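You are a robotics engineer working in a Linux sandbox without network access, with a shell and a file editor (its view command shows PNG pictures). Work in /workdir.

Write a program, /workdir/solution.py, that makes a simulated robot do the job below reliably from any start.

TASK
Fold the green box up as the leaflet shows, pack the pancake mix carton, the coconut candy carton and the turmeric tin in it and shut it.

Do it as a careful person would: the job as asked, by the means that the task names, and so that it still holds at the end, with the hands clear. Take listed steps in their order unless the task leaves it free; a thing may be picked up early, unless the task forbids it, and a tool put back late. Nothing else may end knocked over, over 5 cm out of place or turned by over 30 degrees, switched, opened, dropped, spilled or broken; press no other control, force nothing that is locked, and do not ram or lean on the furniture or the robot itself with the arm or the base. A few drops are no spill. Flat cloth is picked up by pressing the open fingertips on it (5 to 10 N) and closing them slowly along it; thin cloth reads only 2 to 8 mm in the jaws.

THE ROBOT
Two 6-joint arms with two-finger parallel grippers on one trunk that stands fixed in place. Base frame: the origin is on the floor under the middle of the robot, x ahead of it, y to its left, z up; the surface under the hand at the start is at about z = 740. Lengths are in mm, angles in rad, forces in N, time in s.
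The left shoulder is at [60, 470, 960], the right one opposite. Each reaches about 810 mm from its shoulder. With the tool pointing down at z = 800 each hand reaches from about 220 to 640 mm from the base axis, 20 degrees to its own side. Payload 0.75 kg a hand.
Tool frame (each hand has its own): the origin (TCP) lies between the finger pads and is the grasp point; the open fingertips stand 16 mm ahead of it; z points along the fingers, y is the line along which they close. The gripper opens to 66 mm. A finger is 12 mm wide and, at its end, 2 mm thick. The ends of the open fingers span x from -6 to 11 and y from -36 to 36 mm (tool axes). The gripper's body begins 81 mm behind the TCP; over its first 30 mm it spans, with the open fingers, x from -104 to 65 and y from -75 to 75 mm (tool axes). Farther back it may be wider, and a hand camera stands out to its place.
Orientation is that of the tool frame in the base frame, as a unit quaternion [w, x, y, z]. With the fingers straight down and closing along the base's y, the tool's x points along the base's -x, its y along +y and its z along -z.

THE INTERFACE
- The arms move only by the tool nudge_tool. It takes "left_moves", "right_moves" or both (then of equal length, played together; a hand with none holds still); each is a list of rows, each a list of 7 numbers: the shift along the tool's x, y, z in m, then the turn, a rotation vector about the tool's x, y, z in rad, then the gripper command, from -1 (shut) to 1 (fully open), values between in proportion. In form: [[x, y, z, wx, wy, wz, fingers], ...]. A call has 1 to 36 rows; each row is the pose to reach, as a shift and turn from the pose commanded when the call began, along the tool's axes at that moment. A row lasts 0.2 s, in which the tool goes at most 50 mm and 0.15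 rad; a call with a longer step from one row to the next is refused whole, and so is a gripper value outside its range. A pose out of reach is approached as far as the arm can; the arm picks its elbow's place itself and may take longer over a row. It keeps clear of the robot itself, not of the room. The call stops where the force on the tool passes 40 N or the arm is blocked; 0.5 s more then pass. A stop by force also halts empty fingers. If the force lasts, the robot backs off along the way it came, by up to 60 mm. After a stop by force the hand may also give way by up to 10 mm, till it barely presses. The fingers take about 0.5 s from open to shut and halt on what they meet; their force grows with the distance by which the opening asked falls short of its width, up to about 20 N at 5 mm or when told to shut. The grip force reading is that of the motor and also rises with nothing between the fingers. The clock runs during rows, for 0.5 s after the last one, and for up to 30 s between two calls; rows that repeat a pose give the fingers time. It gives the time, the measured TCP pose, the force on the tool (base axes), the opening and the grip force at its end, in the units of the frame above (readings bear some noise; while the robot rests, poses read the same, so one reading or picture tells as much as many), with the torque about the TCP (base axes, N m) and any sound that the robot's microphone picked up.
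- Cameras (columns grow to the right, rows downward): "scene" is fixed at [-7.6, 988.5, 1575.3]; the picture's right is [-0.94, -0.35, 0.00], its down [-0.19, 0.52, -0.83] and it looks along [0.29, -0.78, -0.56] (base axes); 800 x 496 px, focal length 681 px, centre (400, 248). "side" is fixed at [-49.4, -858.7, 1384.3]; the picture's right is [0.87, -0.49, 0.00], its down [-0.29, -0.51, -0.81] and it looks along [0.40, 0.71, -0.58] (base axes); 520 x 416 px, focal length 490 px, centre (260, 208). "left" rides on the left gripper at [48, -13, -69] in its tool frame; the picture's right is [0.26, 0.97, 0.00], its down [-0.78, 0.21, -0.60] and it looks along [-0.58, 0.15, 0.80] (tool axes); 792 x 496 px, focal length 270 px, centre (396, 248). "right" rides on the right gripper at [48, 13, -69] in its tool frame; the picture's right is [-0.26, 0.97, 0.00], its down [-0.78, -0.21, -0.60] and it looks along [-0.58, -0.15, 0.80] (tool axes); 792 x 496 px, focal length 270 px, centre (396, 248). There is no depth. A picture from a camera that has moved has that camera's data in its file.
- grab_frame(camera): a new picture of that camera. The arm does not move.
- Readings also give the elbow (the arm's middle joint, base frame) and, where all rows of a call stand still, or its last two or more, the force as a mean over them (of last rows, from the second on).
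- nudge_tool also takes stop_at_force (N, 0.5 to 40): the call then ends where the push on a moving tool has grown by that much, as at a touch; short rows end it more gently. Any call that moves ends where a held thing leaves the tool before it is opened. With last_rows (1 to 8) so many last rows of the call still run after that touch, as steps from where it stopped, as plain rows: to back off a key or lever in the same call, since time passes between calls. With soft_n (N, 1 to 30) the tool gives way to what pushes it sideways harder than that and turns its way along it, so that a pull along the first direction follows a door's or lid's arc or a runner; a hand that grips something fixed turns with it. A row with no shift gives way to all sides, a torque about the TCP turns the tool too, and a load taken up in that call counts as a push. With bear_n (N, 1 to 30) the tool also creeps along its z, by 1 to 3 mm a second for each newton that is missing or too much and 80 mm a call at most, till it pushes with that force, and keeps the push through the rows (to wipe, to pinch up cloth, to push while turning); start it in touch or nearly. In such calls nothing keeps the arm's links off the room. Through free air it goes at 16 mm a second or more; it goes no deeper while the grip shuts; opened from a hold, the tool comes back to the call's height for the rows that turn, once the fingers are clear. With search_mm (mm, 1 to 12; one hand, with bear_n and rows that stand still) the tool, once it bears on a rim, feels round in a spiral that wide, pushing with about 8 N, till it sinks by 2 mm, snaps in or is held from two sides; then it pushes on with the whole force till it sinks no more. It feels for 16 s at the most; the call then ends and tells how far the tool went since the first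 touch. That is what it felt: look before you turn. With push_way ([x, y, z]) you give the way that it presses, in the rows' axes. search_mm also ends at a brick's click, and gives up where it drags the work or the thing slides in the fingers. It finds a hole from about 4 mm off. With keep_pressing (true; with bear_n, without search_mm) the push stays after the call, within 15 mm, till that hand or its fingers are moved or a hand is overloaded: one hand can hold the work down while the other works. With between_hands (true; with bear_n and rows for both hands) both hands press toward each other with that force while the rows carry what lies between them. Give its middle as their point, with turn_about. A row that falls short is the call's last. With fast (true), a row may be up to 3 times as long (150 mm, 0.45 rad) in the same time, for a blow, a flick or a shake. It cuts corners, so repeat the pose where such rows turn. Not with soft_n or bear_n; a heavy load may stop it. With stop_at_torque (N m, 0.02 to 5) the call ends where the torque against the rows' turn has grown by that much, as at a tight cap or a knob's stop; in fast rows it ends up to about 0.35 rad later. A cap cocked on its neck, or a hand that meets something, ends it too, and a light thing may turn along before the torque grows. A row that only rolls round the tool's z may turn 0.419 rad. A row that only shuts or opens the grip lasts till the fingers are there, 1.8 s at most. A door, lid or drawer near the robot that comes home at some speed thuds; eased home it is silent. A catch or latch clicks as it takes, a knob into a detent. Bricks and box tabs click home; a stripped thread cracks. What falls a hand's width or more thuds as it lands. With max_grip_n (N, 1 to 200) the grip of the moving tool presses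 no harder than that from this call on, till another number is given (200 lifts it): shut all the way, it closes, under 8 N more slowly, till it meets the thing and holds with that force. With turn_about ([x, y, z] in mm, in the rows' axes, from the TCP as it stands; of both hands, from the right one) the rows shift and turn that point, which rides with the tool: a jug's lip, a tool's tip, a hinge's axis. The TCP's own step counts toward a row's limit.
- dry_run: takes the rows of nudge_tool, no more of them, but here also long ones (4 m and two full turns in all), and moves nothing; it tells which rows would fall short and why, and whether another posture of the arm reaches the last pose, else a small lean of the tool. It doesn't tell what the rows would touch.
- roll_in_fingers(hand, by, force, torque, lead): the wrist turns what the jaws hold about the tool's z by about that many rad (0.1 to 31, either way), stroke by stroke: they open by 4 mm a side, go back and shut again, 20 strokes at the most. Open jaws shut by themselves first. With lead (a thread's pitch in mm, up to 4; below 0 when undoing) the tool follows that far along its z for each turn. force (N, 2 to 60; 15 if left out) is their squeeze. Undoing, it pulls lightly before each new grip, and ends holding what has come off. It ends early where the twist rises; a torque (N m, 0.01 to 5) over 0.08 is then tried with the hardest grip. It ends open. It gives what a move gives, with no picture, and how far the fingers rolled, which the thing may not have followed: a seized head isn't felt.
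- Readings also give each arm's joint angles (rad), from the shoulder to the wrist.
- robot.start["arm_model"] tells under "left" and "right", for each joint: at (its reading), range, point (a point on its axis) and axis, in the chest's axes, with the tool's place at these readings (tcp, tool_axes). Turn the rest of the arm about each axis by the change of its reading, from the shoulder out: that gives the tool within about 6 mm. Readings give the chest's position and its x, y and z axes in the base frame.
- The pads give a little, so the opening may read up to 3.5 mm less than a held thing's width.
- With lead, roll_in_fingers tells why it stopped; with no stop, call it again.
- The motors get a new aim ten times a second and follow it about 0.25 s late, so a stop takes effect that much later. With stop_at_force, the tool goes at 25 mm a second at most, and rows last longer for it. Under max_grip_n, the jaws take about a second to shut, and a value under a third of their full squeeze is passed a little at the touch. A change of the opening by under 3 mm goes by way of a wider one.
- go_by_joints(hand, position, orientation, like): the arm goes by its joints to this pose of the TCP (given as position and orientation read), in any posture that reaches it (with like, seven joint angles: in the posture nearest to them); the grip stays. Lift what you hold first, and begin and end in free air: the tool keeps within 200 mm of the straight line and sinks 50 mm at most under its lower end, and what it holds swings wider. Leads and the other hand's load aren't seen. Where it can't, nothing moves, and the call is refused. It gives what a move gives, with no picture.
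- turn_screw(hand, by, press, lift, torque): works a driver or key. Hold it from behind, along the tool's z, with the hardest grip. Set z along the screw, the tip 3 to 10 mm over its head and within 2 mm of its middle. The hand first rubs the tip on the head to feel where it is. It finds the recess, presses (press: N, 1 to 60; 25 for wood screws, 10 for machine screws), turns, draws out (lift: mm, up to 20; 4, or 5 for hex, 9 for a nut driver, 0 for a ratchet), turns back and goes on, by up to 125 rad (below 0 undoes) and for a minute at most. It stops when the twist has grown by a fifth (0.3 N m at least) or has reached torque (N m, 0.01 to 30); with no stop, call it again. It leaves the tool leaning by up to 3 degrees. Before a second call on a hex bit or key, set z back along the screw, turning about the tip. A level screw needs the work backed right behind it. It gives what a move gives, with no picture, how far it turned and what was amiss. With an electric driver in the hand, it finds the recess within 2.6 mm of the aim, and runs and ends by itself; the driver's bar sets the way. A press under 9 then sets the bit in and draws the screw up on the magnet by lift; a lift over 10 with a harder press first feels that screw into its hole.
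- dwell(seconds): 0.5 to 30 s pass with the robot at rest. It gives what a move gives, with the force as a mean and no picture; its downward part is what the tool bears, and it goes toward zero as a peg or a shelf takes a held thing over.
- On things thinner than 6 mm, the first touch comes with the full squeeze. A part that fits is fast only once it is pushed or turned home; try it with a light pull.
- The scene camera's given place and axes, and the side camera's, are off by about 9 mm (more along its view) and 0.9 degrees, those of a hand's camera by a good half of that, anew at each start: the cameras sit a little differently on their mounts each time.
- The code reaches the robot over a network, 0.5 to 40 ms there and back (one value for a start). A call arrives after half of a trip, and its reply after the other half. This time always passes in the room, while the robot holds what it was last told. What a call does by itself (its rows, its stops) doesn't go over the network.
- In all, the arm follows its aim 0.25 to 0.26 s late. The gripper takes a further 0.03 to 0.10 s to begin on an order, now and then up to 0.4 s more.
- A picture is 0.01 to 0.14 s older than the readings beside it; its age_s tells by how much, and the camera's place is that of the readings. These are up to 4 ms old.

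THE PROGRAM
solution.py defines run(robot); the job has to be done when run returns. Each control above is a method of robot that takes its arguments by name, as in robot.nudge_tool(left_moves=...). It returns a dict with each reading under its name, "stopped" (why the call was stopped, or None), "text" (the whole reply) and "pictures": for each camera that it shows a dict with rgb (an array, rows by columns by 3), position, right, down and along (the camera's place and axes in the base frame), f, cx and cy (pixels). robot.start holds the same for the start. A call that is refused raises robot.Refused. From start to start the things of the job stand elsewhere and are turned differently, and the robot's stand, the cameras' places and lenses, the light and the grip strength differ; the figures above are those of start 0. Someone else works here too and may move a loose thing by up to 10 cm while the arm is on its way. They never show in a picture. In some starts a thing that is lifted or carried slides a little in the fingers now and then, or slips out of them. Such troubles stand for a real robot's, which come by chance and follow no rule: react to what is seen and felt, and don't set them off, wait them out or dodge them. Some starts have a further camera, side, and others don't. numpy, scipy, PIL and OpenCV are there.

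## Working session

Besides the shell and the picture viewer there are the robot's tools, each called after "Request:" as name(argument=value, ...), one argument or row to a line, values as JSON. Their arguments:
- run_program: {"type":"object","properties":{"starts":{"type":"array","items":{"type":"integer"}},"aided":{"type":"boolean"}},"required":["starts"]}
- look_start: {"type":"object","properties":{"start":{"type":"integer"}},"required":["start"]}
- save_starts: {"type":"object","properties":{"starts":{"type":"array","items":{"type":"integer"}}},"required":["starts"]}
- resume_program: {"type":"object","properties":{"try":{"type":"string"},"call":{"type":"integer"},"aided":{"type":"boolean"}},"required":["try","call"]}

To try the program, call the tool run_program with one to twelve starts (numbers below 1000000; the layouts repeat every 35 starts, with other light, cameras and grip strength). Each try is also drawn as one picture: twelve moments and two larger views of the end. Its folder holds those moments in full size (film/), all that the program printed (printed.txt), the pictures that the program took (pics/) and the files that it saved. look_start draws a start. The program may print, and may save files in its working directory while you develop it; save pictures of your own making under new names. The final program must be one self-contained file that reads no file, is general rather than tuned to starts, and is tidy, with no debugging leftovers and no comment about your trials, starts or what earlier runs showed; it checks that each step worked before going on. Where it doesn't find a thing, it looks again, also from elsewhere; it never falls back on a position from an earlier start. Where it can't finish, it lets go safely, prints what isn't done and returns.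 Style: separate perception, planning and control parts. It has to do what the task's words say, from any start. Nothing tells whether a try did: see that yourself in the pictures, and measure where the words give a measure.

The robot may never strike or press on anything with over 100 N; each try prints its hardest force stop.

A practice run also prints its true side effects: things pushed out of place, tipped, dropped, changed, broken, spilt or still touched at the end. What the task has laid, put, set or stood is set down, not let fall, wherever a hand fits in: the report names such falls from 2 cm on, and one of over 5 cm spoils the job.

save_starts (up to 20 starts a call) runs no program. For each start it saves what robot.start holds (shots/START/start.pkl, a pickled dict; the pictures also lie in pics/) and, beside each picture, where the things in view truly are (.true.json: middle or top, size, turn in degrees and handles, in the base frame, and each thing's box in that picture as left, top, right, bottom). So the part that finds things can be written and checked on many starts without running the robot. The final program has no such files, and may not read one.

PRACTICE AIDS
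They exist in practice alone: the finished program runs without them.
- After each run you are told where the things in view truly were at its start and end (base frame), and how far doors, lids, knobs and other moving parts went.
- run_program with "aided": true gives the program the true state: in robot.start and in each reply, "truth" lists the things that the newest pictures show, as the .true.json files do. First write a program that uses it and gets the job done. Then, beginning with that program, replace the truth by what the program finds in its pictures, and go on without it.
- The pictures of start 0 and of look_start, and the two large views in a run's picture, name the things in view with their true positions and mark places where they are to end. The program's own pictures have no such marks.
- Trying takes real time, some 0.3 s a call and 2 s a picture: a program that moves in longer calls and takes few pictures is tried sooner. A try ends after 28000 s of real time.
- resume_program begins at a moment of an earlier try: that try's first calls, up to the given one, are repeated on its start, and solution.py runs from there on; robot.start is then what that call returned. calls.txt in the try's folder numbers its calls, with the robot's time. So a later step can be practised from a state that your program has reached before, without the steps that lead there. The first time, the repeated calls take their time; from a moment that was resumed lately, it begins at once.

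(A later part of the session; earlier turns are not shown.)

```bash
cd /workdir; grep -v "plan \|misfit\|found\|spot\|carried\|lifted\|File\|\^\^\|~~\|^down\|^over" runs/073_start90/log.txt | cut -c1-150 | awk '/SEE k29/{p=1} p' | grep -v "caught\|levered" | head -40; echo "### 80";  grep -v "plan \|misfit\|found\|spot\|carried\|lifted\|File\|\^\^\|~~" runs/073_start80/log.txt | cut -c1-170 | awk '/== front/{p=1} p' | sed 's/ns=.*fbe=[0-9]*//' | head -120; grep -h "Trouble\|Stopped" runs/073_start*/log.txt | cut -c1-200
```

```text
  SEE k29  [-3.1  0.6] -0.3 ~ns 23:-21 ~nfe 35:+25 ~fs 80:+18 ~ffe -1:-23
stopped: stopped in row 1 (right hand): the force on the tool passed its limit at 40 N (the readings are from after the stop); the commanded pose is n
Trouble with folding the near side: stopped in row 1 (right hand): the force on the tool passed its limit at 40 N (the readings are from after the sto
  SEE k30  [-2.9  0.7] 0.1 ns 23:-10 nfe 36:+9 nbe -0:-0 ~fs 80:+18 ~ffe -1:-23
STATE t739 [391.  10.] 173 {'ns': 13, 'nfe': 45, 'fs': 98, 'ffe': -24, 'fbe': -24}
== near side left -76 30 1 pin [-120.    1.    1.] [ 0.1   0.64 -0.77]
  SEE k31  [-1.6  0.8] 0.1 ~ns 23:-10 ~nfe 36:+9 ~fs 80:+18 ~ffe -1:-23
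  deep [389.  12.] 173 ns=37 nfe=36 fs=80 ffe=-1 fbe=-16 fw=1 tip [37.   4.6] w25 [7. 6.] [-0. -1. 18.]
stopped: stopped in row 6 (left hand): the held thing left the tool; the commanded pose is now the measured one [array([-2.8,  0.4, -0.2]), array([ 0.
  raised [392.  12.] 173 ns=89 nfe=36 fs=80 ffe=-1 fbe=-16 fw=1 tip [ 1.3 39. ] w5 [ 7. -7.] [ 3.  1. 21.]
  SEE k32  [-0.8 -1.1] -1.2 ns 89:+6 ~nfe 36:+10 ~fs 80:+18 ~ffe -1:-23
  swept [393.  11.] 173 ns=96 nfe=-28 fs=80 ffe=-1 fbe=-16 fw=1 tip [ 8.2 43.8] w49 [-1. -1.] [ 2. -1. 17.]
  back [393.  11.] 173 ns=95 nfe=-5 fs=80 ffe=-1 fbe=-16 fw=1 tip [-1.1 35.9] w49 [6. 2.] [ 1. -2. 18.]
held tip [-39.9  16.6] r,u 18.2 39.2 F [2. 1.] ang 92.4 [1. 5.]
done tip [ 7.6 82.9] r,u 83.1 5.0 F [-1. -2.] ang 81.3 [1. 5.]
  SEE k33  [0.7 0.1] 0.1 ns 81:+4 nfe -15:+0 nbe -32:-2 ~fs 80:+18 ~ffe -1:-23
STATE t813 [394.  10.] 173 {'ns': 86, 'nfe': -15, 'nbe': -34, 'fs': 98, 'ffe': -24, 'fbe': -24}
  SEE k34  [0.6 1.6] 0.1 ~fs 80:+18 ~ffe -1:-23
STATE t830 [400.   3.] 175 {'ns': 86, 'nfe': -15, 'nbe': -34, 'fs': 98, 'ffe': -24, 'fbe': -24}
  SEE k35  [1.7 0.3] 0.3 nfe -15:-0 ~fs 80:+18 ~ffe -1:-23
near front ear (6, -1) pushed 153.0 88.0 [ 2.5 -4.6 -5.2] 2.4 (np.float64(2.124630485038739), np.float64(0.013297057995238963))
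  SEE k36  [2.  0.9] 0.2 nfe 87:+1 ~fs 80:+18 ~ffe -1:-23
  SEE k37 BAD [-3.7 -1.2] -0.2 ~fs 80:+18 ffe -1:-19
far front ear (6, -1) pushed 155.0 86.0 [-5.9  7.1 10.2] 2.9 (np.float64(8.287436932707315), np.float64(0.005680811361729817))
  SEE k38 BAD [-0.2  0.5] -0.0 ~fs 81:+17 ffe 89:-43
STATE t899 [401.   4.] 175 {'ns': 86, 'nfe': 88, 'nbe': -34, 'fs': 98, 'ffe': 46, 'fbe': -24}
  SEE k39  [-0.7  1.6] 0.2 ~fs 81:+17 ~ffe 89:-43
STATE t916 [396.   4.] 175 {'ns': 86, 'nfe': 88, 'nbe': -34, 'fs': 98, 'ffe': 46, 'fbe': -24}
  SEE k40 BAD [-0.3  0.6] 0.3 ~fs 81:+17 ffe 89:-42
far front ear (6, -1) pushed 162.0 74.0 [-4.9  3.4  0.5] 0.0 (np.float64(2.643376288254136), np.float64(0.014268276308300715))
  SEE k41 BAD [0.4 0.8] 0.3 ~fs 74:+23 ffe 95:-58
STATE t950 [395.   5.] 175 {'ns': 86, 'nfe': 88, 'nbe': -34, 'fs': 98, 'ffe': 36, 'fbe': -24}
  SEE k42  [-0.   1.4] -0.4 ~fs 74:+23 ~ffe 95:-58
STATE t965 [392.   5.] 176 {'ns': 86, 'nfe': 88, 'nbe': -34, 'fs': 98, 'ffe': 36, 'fbe': -24}
  SEE k43 BAD [0.2 0.8] -0.3 ~fs 74:+23 ffe 95:-59
far front ear (6, -1) pushed 159.0 74.0 [-4.5  4.2  0.5] 0.0 (np.float64(3.030974186564894), np.float64(0.015872975564700867))
  SEE k44 BAD [0.7 0.8] -0.4 ~fs 74:+23 ffe 95:-58
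STATE t1004 [392.   5.] 176 {'ns': 86, 'nfe': 88, 'nbe': -34, 'fs': 98, 'ffe': 36, 'fbe': -24}
Traceback (most recent call last):
### 80
== front 0 1 pin [ 0. 45.  3.] [ 0.21  0.27 -0.94]
  SEE k32  [-0.   0.7] 0.1 
  caught [396.   8.] 176  tip [56.5 -1.3] w42 [10. 12.] [-0. -0. 22.]
  tipped [396.   7.] 176 front=15 top=34 inner=16  tip [31.1 29.4] w28 [ 4. -3.] [-2. -1. 23.]
  SEE k33  [ 1.2 -0.2] -0.5 top 12:-3
  deep [396.   7.] 175 top=18 inner=6  tip [47.7  3.1] w30 [7. 4.] [-1. -1. 21.]
  raised [396.   7.] 176 front=28 top=34 inner=14  tip [18.6 16.2] w7 [ 5. -2.] [-2. -1. 22.]
  SEE k34  [0.4 2.9] -0.5 top 34:+17 ~inner 13:-9
curled tip [17.8 10.2] r,u 20.5 0.4 F [ 6. -1.] ang 28.8 [-5.  1.]
  SEE k35  [0.2 0.7] -0.4 front 23:+2 top 14:-1
inner [84. 43.] w0 F [2. 2.] [24, 16, 4, 87, 80, 87, 88] [396.   7.]
inner [21. 68.] w44 F [4. 2.] [69, 21, 6, 87, 80, 87, 88] [396.   7.]
inner [-4. 70.] w44 F [4. 2.] [89, 21, 6, 87, 80, 90, 90] [396.   7.]
inner [-21.  64.] w42 F [13. 11.] [92, 47, 18, 86, 81, 125, 99] [397.   7.]
inner [-36.  56.] w41 F [ 5. 10.] [91, 42, 53, 86, 82, 114, 97] [397.   6.]
inner [-31.  45.] w32 F [ 5. 10.] [91, 37, 81, 87, 83, 99, 94] [397.   6.]
inner [-22.  40.] w23 F [ 5. 13.] [90, 33, 104, 87, 84, 90, 92] [397.   6.]
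inner [-17.  39.] w18 F [ 3. 14.] [89, 37, 112, 87, 85, 90, 90] [397.   6.]
snap 13 8.0 [-3. 11.] [-5. -7.]
pushed [ 0.4 -0.6 18.6] front=90 top=60 inner=120 ns=88 
pushed [ 2.4 -2.8 25.6] front=90 top=61 inner=119 ns=88 
seated front=38 top=38 inner=88 ns=91 n
stopped: stopped in row 6 (left hand): the force on the tool passed its limit at 46 N (the readings are from after the stop); the commanded pose is now the measured one [
Trouble with folding the front wall: stopped in row 6 (left hand): the force on the tool passed its limit at 46 N (the readings are from after the stop); the commanded po
  SEE k36  [-1.3  2. ] 0.4 front 42:-1 top 33:+17 inner 69:-15
STATE t805 [396.  -1.] 175 {'front': 40, 'top': 50, 'inner': 55, 'ns': 90, 'nfe': 88, 'nbe': 88, 'fs': 84, 'ffe': 89, 'fbe': 92}
  SEE k37  [-3.1 -0.9] 0.4 ~top 33:+17 ~inner 69:-14
STATE t833 [391.  12.] 175 {'front': 40, 'top': 50, 'inner': 55, 'ns': 90, 'nfe': 88, 'nbe': 88, 'fs': 84, 'ffe': 89, 'fbe': 92}
== front 0 1 pin [-0. 45.  3.] [ 0.21  0.27 -0.94]
inner [10. 63.] w42 F [2. 2.] [47, 32, 69, 90, 80, 87, 87] [389.  13.]
inner [-25.  58.] w42 F [ 3. -2.] [75, 34, 73, 90, 83, 89, 111] [389.  13.]
inner [-39.  51.] w42 F [4. 5.] [90, 33, 72, 90, 91, 90, 126] [389.  13.]
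inner [-38.  49.] w38 F [ 8. 16.] [91, 25, 82, 89, 92, 114, 126] [389.  13.]
inner [-37.  48.] w37 F [ 8. 20.] [91, 20, 88, 89, 92, 114, 124] [389.  13.]
inner [-37.  48.] w36 F [ 4. 24.] [91, 17, 91, 89, 92, 113, 124] [389.  13.]
stopped: stopped in row 8 (left hand): the force on the tool passed its limit at 49 N (the readings are from after the stop); the commanded pose is now the measured one [
Trouble with folding the front wall: stopped in row 8 (left hand): the force on the tool passed its limit at 49 N (the readings are from after the stop); the commanded po
  SEE k38 BAD [-2.1  3. ] 0.6 front 52:-2 top 32:+31 inner 69:-31
STATE t871 [388.   6.] 175 {'front': 50, 'top': 63, 'inner': 38, 'ns': 90, 'nfe': 88, 'nbe': 88, 'fs': 84, 'ffe': 89, 'fbe': 92}
  SEE k39  [-2.4  0.4] -0.4 ~top 32:+31 ~inner 69:-31
STATE t897 [390.   7.] 175 {'front': 50, 'top': 63, 'inner': 38, 'ns': 90, 'nfe': 88, 'nbe': 88, 'fs': 84, 'ffe': 89, 'fbe': 92}
== front 0 1 pin [ 0. 45.  3.] [ 0.21  0.27 -0.94]
stopped: stopped in row 4 (left hand): the force on the tool passed its limit at 40 N (the readings are from after the stop); the commanded pose is now the measured one [
Trouble with folding the front wall: stopped in row 4 (left hand): the force on the tool passed its limit at 40 N (the readings are from after the stop); the commanded po
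  SEE k40  [-1.8  2.1] -0.0 front 41:-0 top 47:+13 inner 60:-12
STATE t923 [396.   4.] 173 {'front': 41, 'top': 60, 'inner': 48, 'ns': 90, 'nfe': 88, 'nbe': 88, 'fs': 84, 'ffe': 89, 'fbe': 92}
Traceback (most recent call last):
<run_path>.Failed: folding the front wall did not work

Stopped, since folding the front wall did not work. Not done: folding the tray, creasing the lid, packing the goods, shutting the box.
END t933 0 []
Trouble with shutting the box: the lid did not stay up
Trouble with shutting the box: the lid does not stand as the flap needs it
Trouble with folding the front ears: no arm posture was found for the far front ear
Trouble with folding the front wall: stopped in row 6 (left hand): the force on the tool passed its limit at 46 N (the readings are from after the stop); the commanded pose is now the measured one
Trouble with folding the front wall: stopped in row 8 (left hand): the force on the tool passed its limit at 49 N (the readings are from after the stop); the commanded pose is now the measured one
Trouble with folding the front wall: stopped in row 4 (left hand): the force on the tool passed its limit at 40 N (the readings are from after the stop); the commanded pose is now the measured one
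Stopped, since folding the front wall did not work. Not done: folding the tray, creasing the lid, packing the goods, shutting the box.
Stopped, since folding the front ears did not work. Not done: folding the tray, creasing the lid, packing the goods, shutting the box.
Trouble with folding the near side: the near side could not be lifted
Trouble with folding the near side: stopped in row 1 (right hand): the force on the tool passed its limit at 40 N (the readings are from after the stop); the commanded pose is now the measured one
Stopped, since folding the front ears did not work. Not done: folding the tray, creasing the lid, packing the goods, shutting the box.
```

```bash
cd /workdir; sed -n '/^pinched/,$p' runs/073_start71/log.txt | grep -v "plan \|misfit" | cut -c1-200 | sed 's/\.0//g; s/, /,/g; s/.left.://; s/.right.://' | head -110
```

```text
pinched w1.9 [0,6,75,94,99] [388.  38.] -180 { [[-122,25],[-122,25]], [[238,27],[237,27]]} [[2,17],[3,2]]
lifted w1.9 [14,70,49,94,99] [389.  34.] -180 { [[-125,32],[-125,32]], [[44,227],[43,226]]} [[-2,22],[6,-8]]
  SEE k67  [-2.8 -3.5] 0.5 back 0:+3 ~fbe 75:+14
rest [0,21,59,94,99] [387.  36.] 179 { [[-123,25],[-123,25]], [[170,226],[133,210]]} [[1,16],[1,-2]]
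Trouble with shutting the box: the lid did not stay up
  SEE k68  [-1.4 -0.5] 0.8 back 0:-1 lid 21:+1 ~fbe 75:+14
STATE t1199 [385.  40.] 180 {'front': 90,'top': 90,'inner': 90,'lid': 22,'flap': 52,'ns': 96,'nfe': 87,'nbe': 91,'nw': 93,'fs': 95,'ffe': 88,'fbe': 89,'fw': 103}
  SEE k69  [-0.2  1.1] 0.8 lid 21:+1 ~fbe 75:+14
pinched w1.9 [0,18,47,94,99] [384.  41.] 179 { [[-117,26],[-117,26]], [[239,83],[241,82]]} [[-1,17],[5,2]]
lifted w1.9 [19,63,25,94,99] [383.  38.] 179 { [[-119,30],[-119,30]], [[55,238],[57,239]]} [[-1,15],[4,-7]]
  SEE k70 BAD [-1.6 -4.9] 0.6 back 3:+7 ~lid 25:-10 ~fbe 80:+9
rest [3,25,42,94,99] [383.  39.] 179 { [[-117,26],[-117,26]], [[170,229],[209,225]]} [[1,16],[-0,-3]]
pushed [11,86,46,94,99] [383.  39.] 179 { [[-118,26],[-118,26]], [[35,152],[35,152]]} [[-1,18],[2,2]]
backstop [12,86,46,94,99] [383.  40.] 179 { [[-205,38],[-205,38]], [[34,153],[34,153]]} [[1,-2],[2,1]]
righting [8,94,46,94,99] [383.  43.] 179 { [[-195,36],[-195,36]], [[37,88],[37,88]]} [[-3,1],[3,6]]
righting [6,87,46,94,99] [383.  43.] 179 { [[-195,36],[-195,36]], [[53,50],[53,50]]} [[-3,2],[1,2]]
righting [2,96,46,94,99] [383.  43.] 179 { [[-195,36],[-195,36]], [[51,31],[51,31]]} [[-5,3],[6,4]]
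righting [6,98,46,94,99] [389.  48.] -179 { [[-194,36],[-194,36]], [[48,34],[48,34]]} [[-13,6],[19,6]]
righting [24,112,46,122,143] [392.  50.] -179 { [[-194,35],[-194,35]], [[29,43],[29,43]]} [[-14,6],[13,5]]
righting [52,107,46,146,165] [392.  50.] -179 { [[-194,35],[-194,35]], [[8,55],[8,55]]} [[-16,5],[14,12]]
righting [53,98,46,133,154] [388.  47.] -180 { [[-194,36],[-194,36]], [[8,59],[8,59]]} [[-7,4],[2,0]]
righting [53,86,46,120,138] [387.  46.] -180 { [[-194,35],[-194,35]], [[6,69],[6,69]]} [[-4,2],[1,-2]]
righting [50,82,46,114,129] [386.  45.] 179 { [[-194,35],[-194,35]], [[-6,88],[1,81]]} [[-4,2],[1,-2]]
righting [54,80,46,115,131] [386.  45.] -180 { [[-194,35],[-194,35]], [[-22,102],[2,77]]} [[-6,1],[9,5]]
righting [54,88,46,123,142] [386.  45.] 179 { [[-194,35],[-194,35]], [[-41,103],[3,71]]} [[-4,3],[6,3]]
righting [58,96,46,136,157] [386.  45.] 179 { [[-193,35],[-193,35]], [[-51,91],[-3,63]]} [[-5,3],[8,10]]
righting [58,98,46,138,158] [386.  45.] 179 { [[-193,35],[-193,35]], [[-51,90],[-3,62]]} [[-5,3],[6,12]]
left [58,99,46,140,160] [386.  45.] 179 { [[-250,38],[-250,38]], [[-52,89],[-4,61]]} [[1,-3],[5,11]]
  SEE k71 BAD [-1.4  3.8] 0.6 ~back 58:+30 lid 99:-30 flap 46:+26 ~nbe 143:-52 ~nw 140:-47 ~fbe 116:-27 ~fw 160:-57
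tuck [56,101,46,140,160] [386.  46.] 179 { [[-184,131],[-136,131]], [[-51,88],[-3,61]]} [[1,2],[3,12]]
tuck [56,101,46,140,160] [386.  46.] 179 { [[-186,121],[-137,126]], [[-51,88],[-3,61]]} [[3,-1],[3,11]]
tuck [55,101,46,140,160] [386.  47.] 179 { [[-189,104],[-140,117]], [[-50,88],[-1,60]]} [[2,-0],[3,9]]
tuck [55,102,46,140,160] [386.  47.] 179 { [[-177,94],[-139,116]], [[-50,88],[-1,60]]} [[2,-0],[3,9]]
tuck [48,106,60,138,159] [386.  51.] 179 { [[-160,91],[-134,117]], [[-45,85],[4,57]]} [[-3,1],[7,9]]
tuck [46,112,63,146,166] [386.  51.] 179 { [[-160,74],[-138,104]], [[-44,82],[5,55]]} [[-1,5],[1,3]]
tuck [44,115,56,152,169] [388.  49.] 178 { [[-167,73],[-144,95]], [[-46,81],[3,53]]} [[-6,6],[4,4]]
shut [43,115,68,150,168] [388.  50.] 178 { [[-220,74],[-154,83]], [[-45,80],[4,53]]} [[-3,1],[3,7]]
shut [43,115,80,150,168] [388.  50.] 178 { [[-221,58],[-156,67]], [[-45,80],[4,53]]} [[1,2],[3,7]]
shut [43,115,84,150,168] [388.  50.] 178 { [[-225,40],[-159,48]], [[-45,80],[4,53]]} [[-0,4],[3,7]]
shut [43,115,84,150,168] [388.  50.] 178 { [[-226,33],[-161,41]], [[-45,80],[4,53]]} [[-1,3],[4,7]]
end [41,90,55,114,131] [388.  53.] 178 { [[-220,91],[-154,100]], [[-44,134],[5,106]]} [[-1,-2],[1,-2]]
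  SEE k72  [-1.1  0.4] 0.8 back 30:-0 lid 73:+2
STATE t1305 [389.  57.] 179 {'front': 90,'top': 90,'inner': 90,'back': 30,'lid': 75,'flap': 62,'ns': 96,'nfe': 87,'nbe': 91,'nw': 93,'fs': 95,'ffe': 88,'fbe': 89,'fw': 103}
backstop [30,73,55,94,101] [388.  58.] 178 { [[-201,36],[-201,36]], [[37,105],[37,105]]} [[2,-3],[1,2]]
righting [30,73,55,94,101] [388.  57.] 178 { [[-195,37],[-195,37]], [[37,85],[37,85]]} [[-3,3],[-0,1]]
righting [30,73,55,94,101] [388.  57.] 178 { [[-195,37],[-195,37]], [[51,48],[51,48]]} [[-1,2],[-1,1]]
righting [30,73,55,94,101] [389.  57.] 178 { [[-194,37],[-194,37]], [[50,30],[50,30]]} [[-2,3],[2,2]]
righting [39,75,55,94,101] [393.  60.] -180 { [[-194,37],[-194,37]], [[42,37],[42,37]]} [[-10,6],[17,11]]
righting [66,58,55,94,101] [396.  63.] -180 { [[-194,36],[-194,36]], [[22,52],[22,52]]} [[-14,8],[13,16]]
righting [91,74,56,94,101] [393.  59.] -180 { [[-194,36],[-194,36]], [[-1,56],[-1,56]]} [[-9,3],[13,12]]
righting [87,75,55,94,101] [389.  56.] 178 { [[-195,36],[-195,36]], [[1,57],[1,57]]} [[-3,1],[-1,-0]]
righting [86,75,55,94,101] [389.  56.] 178 { [[-195,36],[-195,36]], [[1,68],[1,68]]} [[-2,1],[-3,-2]]
righting [86,75,55,94,101] [389.  56.] 178 { [[-195,36],[-195,36]], [[-10,86],[-3,80]]} [[-2,2],[1,-3]]
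righting [86,75,55,94,101] [389.  56.] 178 { [[-195,36],[-195,36]], [[-27,98],[-3,74]]} [[-2,2],[2,1]]
righting [86,75,55,94,101] [389.  56.] 178 { [[-194,36],[-194,36]], [[-46,100],[-2,69]]} [[-2,2],[3,1]]
righting [88,79,58,94,101] [389.  56.] 178 { [[-194,36],[-194,36]], [[-56,86],[-7,58]]} [[-2,2],[6,6]]
righting [88,79,59,94,101] [389.  56.] 178 { [[-194,36],[-194,36]], [[-56,85],[-8,58]]} [[-3,2],[5,10]]
left [88,87,51,94,101] [389.  56.] 178 { [[-253,38],[-253,38]], [[-56,84],[-8,57]]} [[1,-2],[3,10]]
  SEE k73  [-1.3  1.2] 1.2 lid 87:-0 flap 51:+4
eased [90,84,49,94,101] [389.  55.] 178 { [[-255,38],[-255,38]], [[-52,84],[-3,57]]} [[1,-2],[4,9]]
  SEE k74  [-0.7  1.3] 0.8 lid 84:+2 flap 49:+2
eased [88,84,49,94,101] [389.  56.] 178 { [[-255,39],[-255,39]], [[-49,83],[-0,56]]} [[-1,-2],[2,11]]
  SEE k75  [-1.2  0.7] 0.9 lid 84:-0 flap 49:+2
Trouble with shutting the box: the lid does not stand as the flap needs it
  SEE k76 BAD [-1.8  0.6] 0.7 back 87:+6 lid 84:-7 ~flap 49:+46
STATE t1358 [391.  55.] 179 {'front': 90,'top': 90,'inner': 90,'back': 93,'lid': 77,'flap': 95,'ns': 96,'nfe': 87,'nbe': 91,'nw': 93,'fs': 95,'ffe': 88,'fbe': 89,'fw': 103}
The box is folded,packed and shut.
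END t1358 170 ['pancake mix carton','coconut candy carton','turmeric tin']
```

```bash
cd /workdir; grep -n "fbe\|far back\|turmer\|coconut" runs/073_start71/log.txt | grep -v "caught\|levered\|swept\|  back\|deep\|raised\|tipped" | cut -c1-150 | sed 's/.front.*ffe/../' | tail -32; for s in 72 76 79 95 71; do echo "## $s"; awk '/== front/{p=1} p' runs/073_start$s/log.txt | grep "SEE\|curled\|^inner\|raised" | sed 's/ns=.*fbe=[0-9]*//' | head -12 | cut -c1-120; done; grep "held\|fs \|ns " runs/073_start80/log.txt | head -16 | cut -c1-150
```

```text
210: turned 1.9 [-3.8 -3.3  1.5]..=90 fbe=89 fw=46 [389. 161.]
215:STATE t901 [391. 161.] 180 {..': 
233:STATE t948 [396. 156.] 178 {..': 
250:STATE t995 [397. 155.] 178 {..': 
255:STATE t1013 [385.  36.] -180 {..'
266:STATE t1048 [382.  39.] -180 {..'
267:  plan carrying the coconut candy carton 2.0
268:  spot coconut [-0.  0.] 1.0
269:coconut left width 44.1 33.1 [421.  63.]
274:  spot coconut [-0.  4.] 0.99
277:STATE t1084 [386.  36.] -180 {..'
278:  plan carrying the turmeric tin 4.1
279:  spot turmeri [-3.  1.] 0.84
280:turmeri left width 51.7 33.3 [421. -24.]
285:  spot turmeri [ 9. -7.] 0.45
288:STATE t1119 [388.  39.] -180 {..'
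289:  plan carrying the turmeric tin 2.6
290:  spot turmeri [-4.  9.] 0.63
291:turmeri right width 51.2 32.9 [423. -21.]
296:  spot turmeri [-2. -1.] 0.61
298:  SEE k65  [-1.5 -1.9] 0.4 ~flap 58:+24 ~fbe 71:+17
299:STATE t1151 [389.  40.] -180 {..'
304:  SEE k66  [-1.2  1.3] 0.3 lid 6:-1 ~flap 58:+24 ~fbe 71:+17
308:  SEE k67  [-2.8 -3.5] 0.5 back 0:+3 ~fbe 75:+14
312:  SEE k68  [-1.4 -0.5] 0.8 back 0:-1 lid 21:+1 ~fbe 75:+14
313:STATE t1199 [385.  40.] 180 {..'
318:  SEE k69  [-0.2  1.1] 0.8 lid 21:+1 ~fbe 75:+14
322:  SEE k70 BAD [-1.6 -4.9] 0.6 back 3:+7 ~lid 25:-10 ~fbe 80:+9
342:  SEE k71 BAD [-1.4  3.8] 0.6 ~back 58:+30 lid 99:-30 flap 46:+26 ~nbe 143:-52 ~nw 140:-47 ~fbe 116:-27 ~fw 160:-57
357:STATE t1305 [389.  57.] 179 {'front': 90, 'top': 90, 'inner': 90, 'back': 30, 'lid': 75, 'flap': 62, 'ns': 96, 'nfe': 87, 'nbe': 91, 'nw': 93, 'fs
388:STATE t1358 [391.  55.] 179 {'front': 90, 'top': 90, 'inner': 90, 'back': 93, 'lid': 77, 'flap': 95, 'ns': 96, 'nfe': 87, 'nbe': 91, 'nw': 93, 'fs
390:END t1358 170 ['pancake mix carton', 'coconut candy carton', 'turmeric tin']
## 72
  SEE k27  [0.4 1.6] 0.1 
  SEE k28  [-0.3  1.7] 0.7 top 15:-2
  raised [395.   9.] 177 front=18 top=49 inner=15  tip [16.7 29.1] w2 [10. -3.] [-0. -4. 23.]
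  SEE k29  [1.3 3.1] 0.6 top 49:+4 ~inner 15:-11
curled tip [13.3 32. ] r,u 34.1 6.1 F [8. 0.] ang 57.4 [ 2. -3.]
  SEE k30  [2.4 2.8] 0.6 front 13:+4 top 26:-6
inner [88. 35.] w0 F [3. 1.] [13, 27, 5, 90, 88, 86, 87] [395.   9.]
inner [44. 61.] w36 F [ 4. -1.] [38, 45, 9, 90, 88, 86, 87] [394.   9.]
inner [19. 70.] w44 F [4. 2.] [56, 52, 11, 89, 88, 87, 87] [394.   9.]
inner [-6. 71.] w44 F [3. 5.] [76, 54, 11, 89, 88, 89, 88] [394.   9.]
inner [-27.  60.] w42 F [6. 6.] [90, 68, 14, 89, 88, 90, 90] [394.   9.]
inner [-38.  46.] w41 F [5. 6.] [90, 91, 14, 89, 89, 90, 90] [394.   9.]
## 76
  SEE k25  [-1.4  1.5] -0.2 
  SEE k26  [-1.   1.3] 0.5 top 18:-3
  raised [409.   9.] 176 front=17 top=48 inner=15  tip [13. 24.] w2 [ 7. -1.] [ 5.  5. 24.]
  SEE k27  [-2.2 -1. ] 0.3 top 48:+3 ~inner 15:-11
curled tip [12.7 26.4] r,u 29.0 4.5 F [ 8. -0.] ang 55.5 [-2.  1.]
  SEE k28  [-1.3  1. ] 0.3 front 10:-1 top 25:-3
inner [95. 20.] w0 F [1. 2.] [10, 25, 4, 90, 89, 86, 87] [409.   8.]
inner [48. 57.] w36 F [ 3. -2.] [34, 45, 9, 90, 89, 86, 87] [409.   8.]
inner [21. 66.] w44 F [5. 5.] [51, 56, 12, 90, 89, 87, 87] [409.   8.]
inner [-4. 69.] w45 F [4. 6.] [71, 59, 12, 89, 89, 88, 88] [409.   8.]
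inner [-27.  60.] w42 F [2. 5.] [89, 69, 12, 89, 89, 90, 90] [409.   8.]
inner [-36.  44.] w41 F [3. 5.] [90, 95, 13, 90, 90, 90, 90] [409.   8.]
## 79
  SEE k24  [ 0.1 -0.4] -0.1 
  SEE k25  [0.3 0. ] -0.6 top 16:+3
  raised [395.   8.] 177 front=13 top=46 inner=16  tip [20.1 32.8] w25 [ 5. -2.] [ 0. -1. 24.]
  SEE k26 BAD [ -1.6 -12.2] -0.7 ~front 13:+10 top 47:+13 ~inner 16:-12
curled tip [17.  37.7] r,u 40.5 8.1 F [ 7. -1.] ang 54.5 [-11.   3.]
  SEE k27  [ 0.3 -4.5] -0.9 front 7:-6 top 24:+15
inner [93. 24.] w0 F [2. 3.] [7, 25, 5, 89, 90, 87, 88] [395.   8.]
inner [73. 44.] w10 F [ 3. -1.] [15, 39, 9, 89, 90, 87, 88] [395.   8.]
inner [52. 60.] w36 F [ 3. -1.] [27, 48, 12, 89, 90, 87, 88] [395.   8.]
inner [26. 68.] w44 F [4. 4.] [41, 63, 14, 89, 90, 87, 88] [395.   8.]
inner [ 0. 69.] w44 F [4. 3.] [59, 70, 14, 89, 90, 87, 88] [395.   8.]
inner [-22.  60.] w42 F [1. 4.] [76, 82, 14, 89, 90, 89, 89] [395.   8.]
## 95
  SEE k26  [1.4 0.3] 0.9 
  SEE k27  [ 0.5 -0.3] 0.7 top 15:-3
  raised [390.  11.] 176 front=24 top=43 inner=15  tip [17.1 21.1] w2 [ 7. -3.] [ 1.  1. 24.]
  SEE k28  [0.5 2.7] 0.5 top 43:+11 ~inner 15:-11
curled tip [17.8 22. ] r,u 27.9 4.5 F [7. 0.] ang 42.0 [-1. -3.]
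  SEE k29  [-0.1  0.8] 0.5 front 17:+1 top 20:-2
inner [89. 34.] w0 F [1. 2.] [17, 20, 6, 90, 88, 87, 87] [390.  11.]
inner [48. 61.] w36 F [ 4. -1.] [42, 32, 10, 90, 88, 87, 87] [390.  11.]
inner [20. 69.] w44 F [4. 5.] [61, 38, 12, 90, 88, 88, 87] [390.  11.]
inner [-4. 71.] w45 F [3. 5.] [80, 38, 12, 90, 88, 89, 89] [390.  11.]
inner [-24.  59.] w41 F [5. 5.] [90, 63, 15, 90, 88, 90, 90] [390.  11.]
inner [-35.  47.] w40 F [2. 4.] [90, 88, 15, 90, 89, 90, 90] [390.  11.]
## 71
  SEE k28  [-0.7  1.3] 0.4 
  SEE k29  [-1.5  1.4] 0.2 top 16:-1
  raised [396.   7.] 176 front=20 top=45 inner=16  tip [14.3 23.8] w2 [ 6. -4.] [ 1. -1. 20.]
  SEE k30  [-1.   1.4] 0.2 top 45:+9 ~inner 16:-12
curled tip [18.1 24.8] r,u 30.1 5.7 F [ 8. -1.] ang 43.2 [-2.  1.]
  SEE k31  [-1.   1.3] 0.2 front 17:-1 top 20:-0
inner [88. 31.] w0 F [0. 1.] [17, 20, 5, 90, 90, 87, 86] [396.   7.]
inner [46. 63.] w36 F [ 4. -1.] [41, 33, 10, 90, 90, 87, 87] [396.   7.]
inner [20. 69.] w44 F [5. 6.] [56, 45, 14, 90, 90, 88, 88] [396.   7.]
inner [-6. 71.] w44 F [3. 5.] [75, 48, 14, 90, 90, 89, 89] [396.   7.]
inner [-26.  62.] w42 F [5. 5.] [90, 61, 14, 90, 90, 90, 90] [396.   7.]
inner [-36.  46.] w40 F [3. 5.] [90, 92, 14, 90, 90, 90, 90] [396.   7.]
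  SEE k7  [-0.7  0.8] 0.1 fs 0:-1 fbe 3:+3
  SEE k8  [-1.8  1.6] 0.5 fs 1:+1 fbe 16:+1
  SEE k9  [-1.5  1.3] 1.1 fs 10:+2 fbe 21:+1
  SEE k10  [-0.9  1. ] 0.2 fs 81:+2
held tip [-24.  27.] r,u 36.0 -1.9 F [13. 25.] ang 134.6 [-1.  1.]
  SEE k11  [2.  0.4] 0.1 fs 80:+3 ~ffe -1:-23 ~fbe -12:-12
  SEE k14  [-1.1  0.3] 0.4 ns 0:-0 nfe 12:-3 ~ffe -1:-23 ~fbe -12:-12
  SEE k15  [-1.5  0. ] 0.2 ns 20:+0 nfe 32:+1 ~ffe -1:-23 ~fbe -12:-12
stopped: stopped in row 7 (left hand): the held thing left the tool; the commanded pose is now the measured one [array([-0.6,  0.1, -1.7]), array([-0.
  SEE k16  [ 0.8 -0.4] 0.2 ns 78:+1 ~ffe -1:-23 ~fbe -12:-12
held tip [-32.1  18.2] r,u 36.8 -1.7 F [ 9. 13.] ang 153.1 [-2. -0.]
  SEE k17  [-2.4  1.2] 0.3 ns 90:-0 ~ffe -1:-23 ~fbe -12:-12
```

```bash
cd /workdir; for a in 073_start85:10 073_start85:21 073_start90:13; do python3 tools/t31.py $a | cut -c1-250; cp tmp/v.png tmp/v_${a#*:}.png; done; python3 - <<'E'
import cv2,numpy as np
ims=[cv2.imread('/workdir/tmp/v_%s.png'%k)[:397] for k in ('10','21','13')]
cv2.imwrite('/workdir/tmp/v.png',np.vstack(ims))
E
```

```text
{'far side': (30, 111)} ['left'] guess [-1.6  2.1] -0.2 back 0:-0 lid -0:+0 flap 0:+0 est [-0.7  1.5] -0.3 far side 92:+6
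{'far front ear': (-45, 108)} ['right'] guess [-0.4 -0.4] -0.2 back 0:-0 lid -0:+0 flap 0:+0 est [0.1 0.6] 0.2 far front ear 87:-42
{'far side': (30, 111)} ['left'] guess [-1.8  1.7] 0.7 back 0:-0 lid -0:+0 flap 0:+0 est [0.4 1.8] 0.6 far side 81:+16
```

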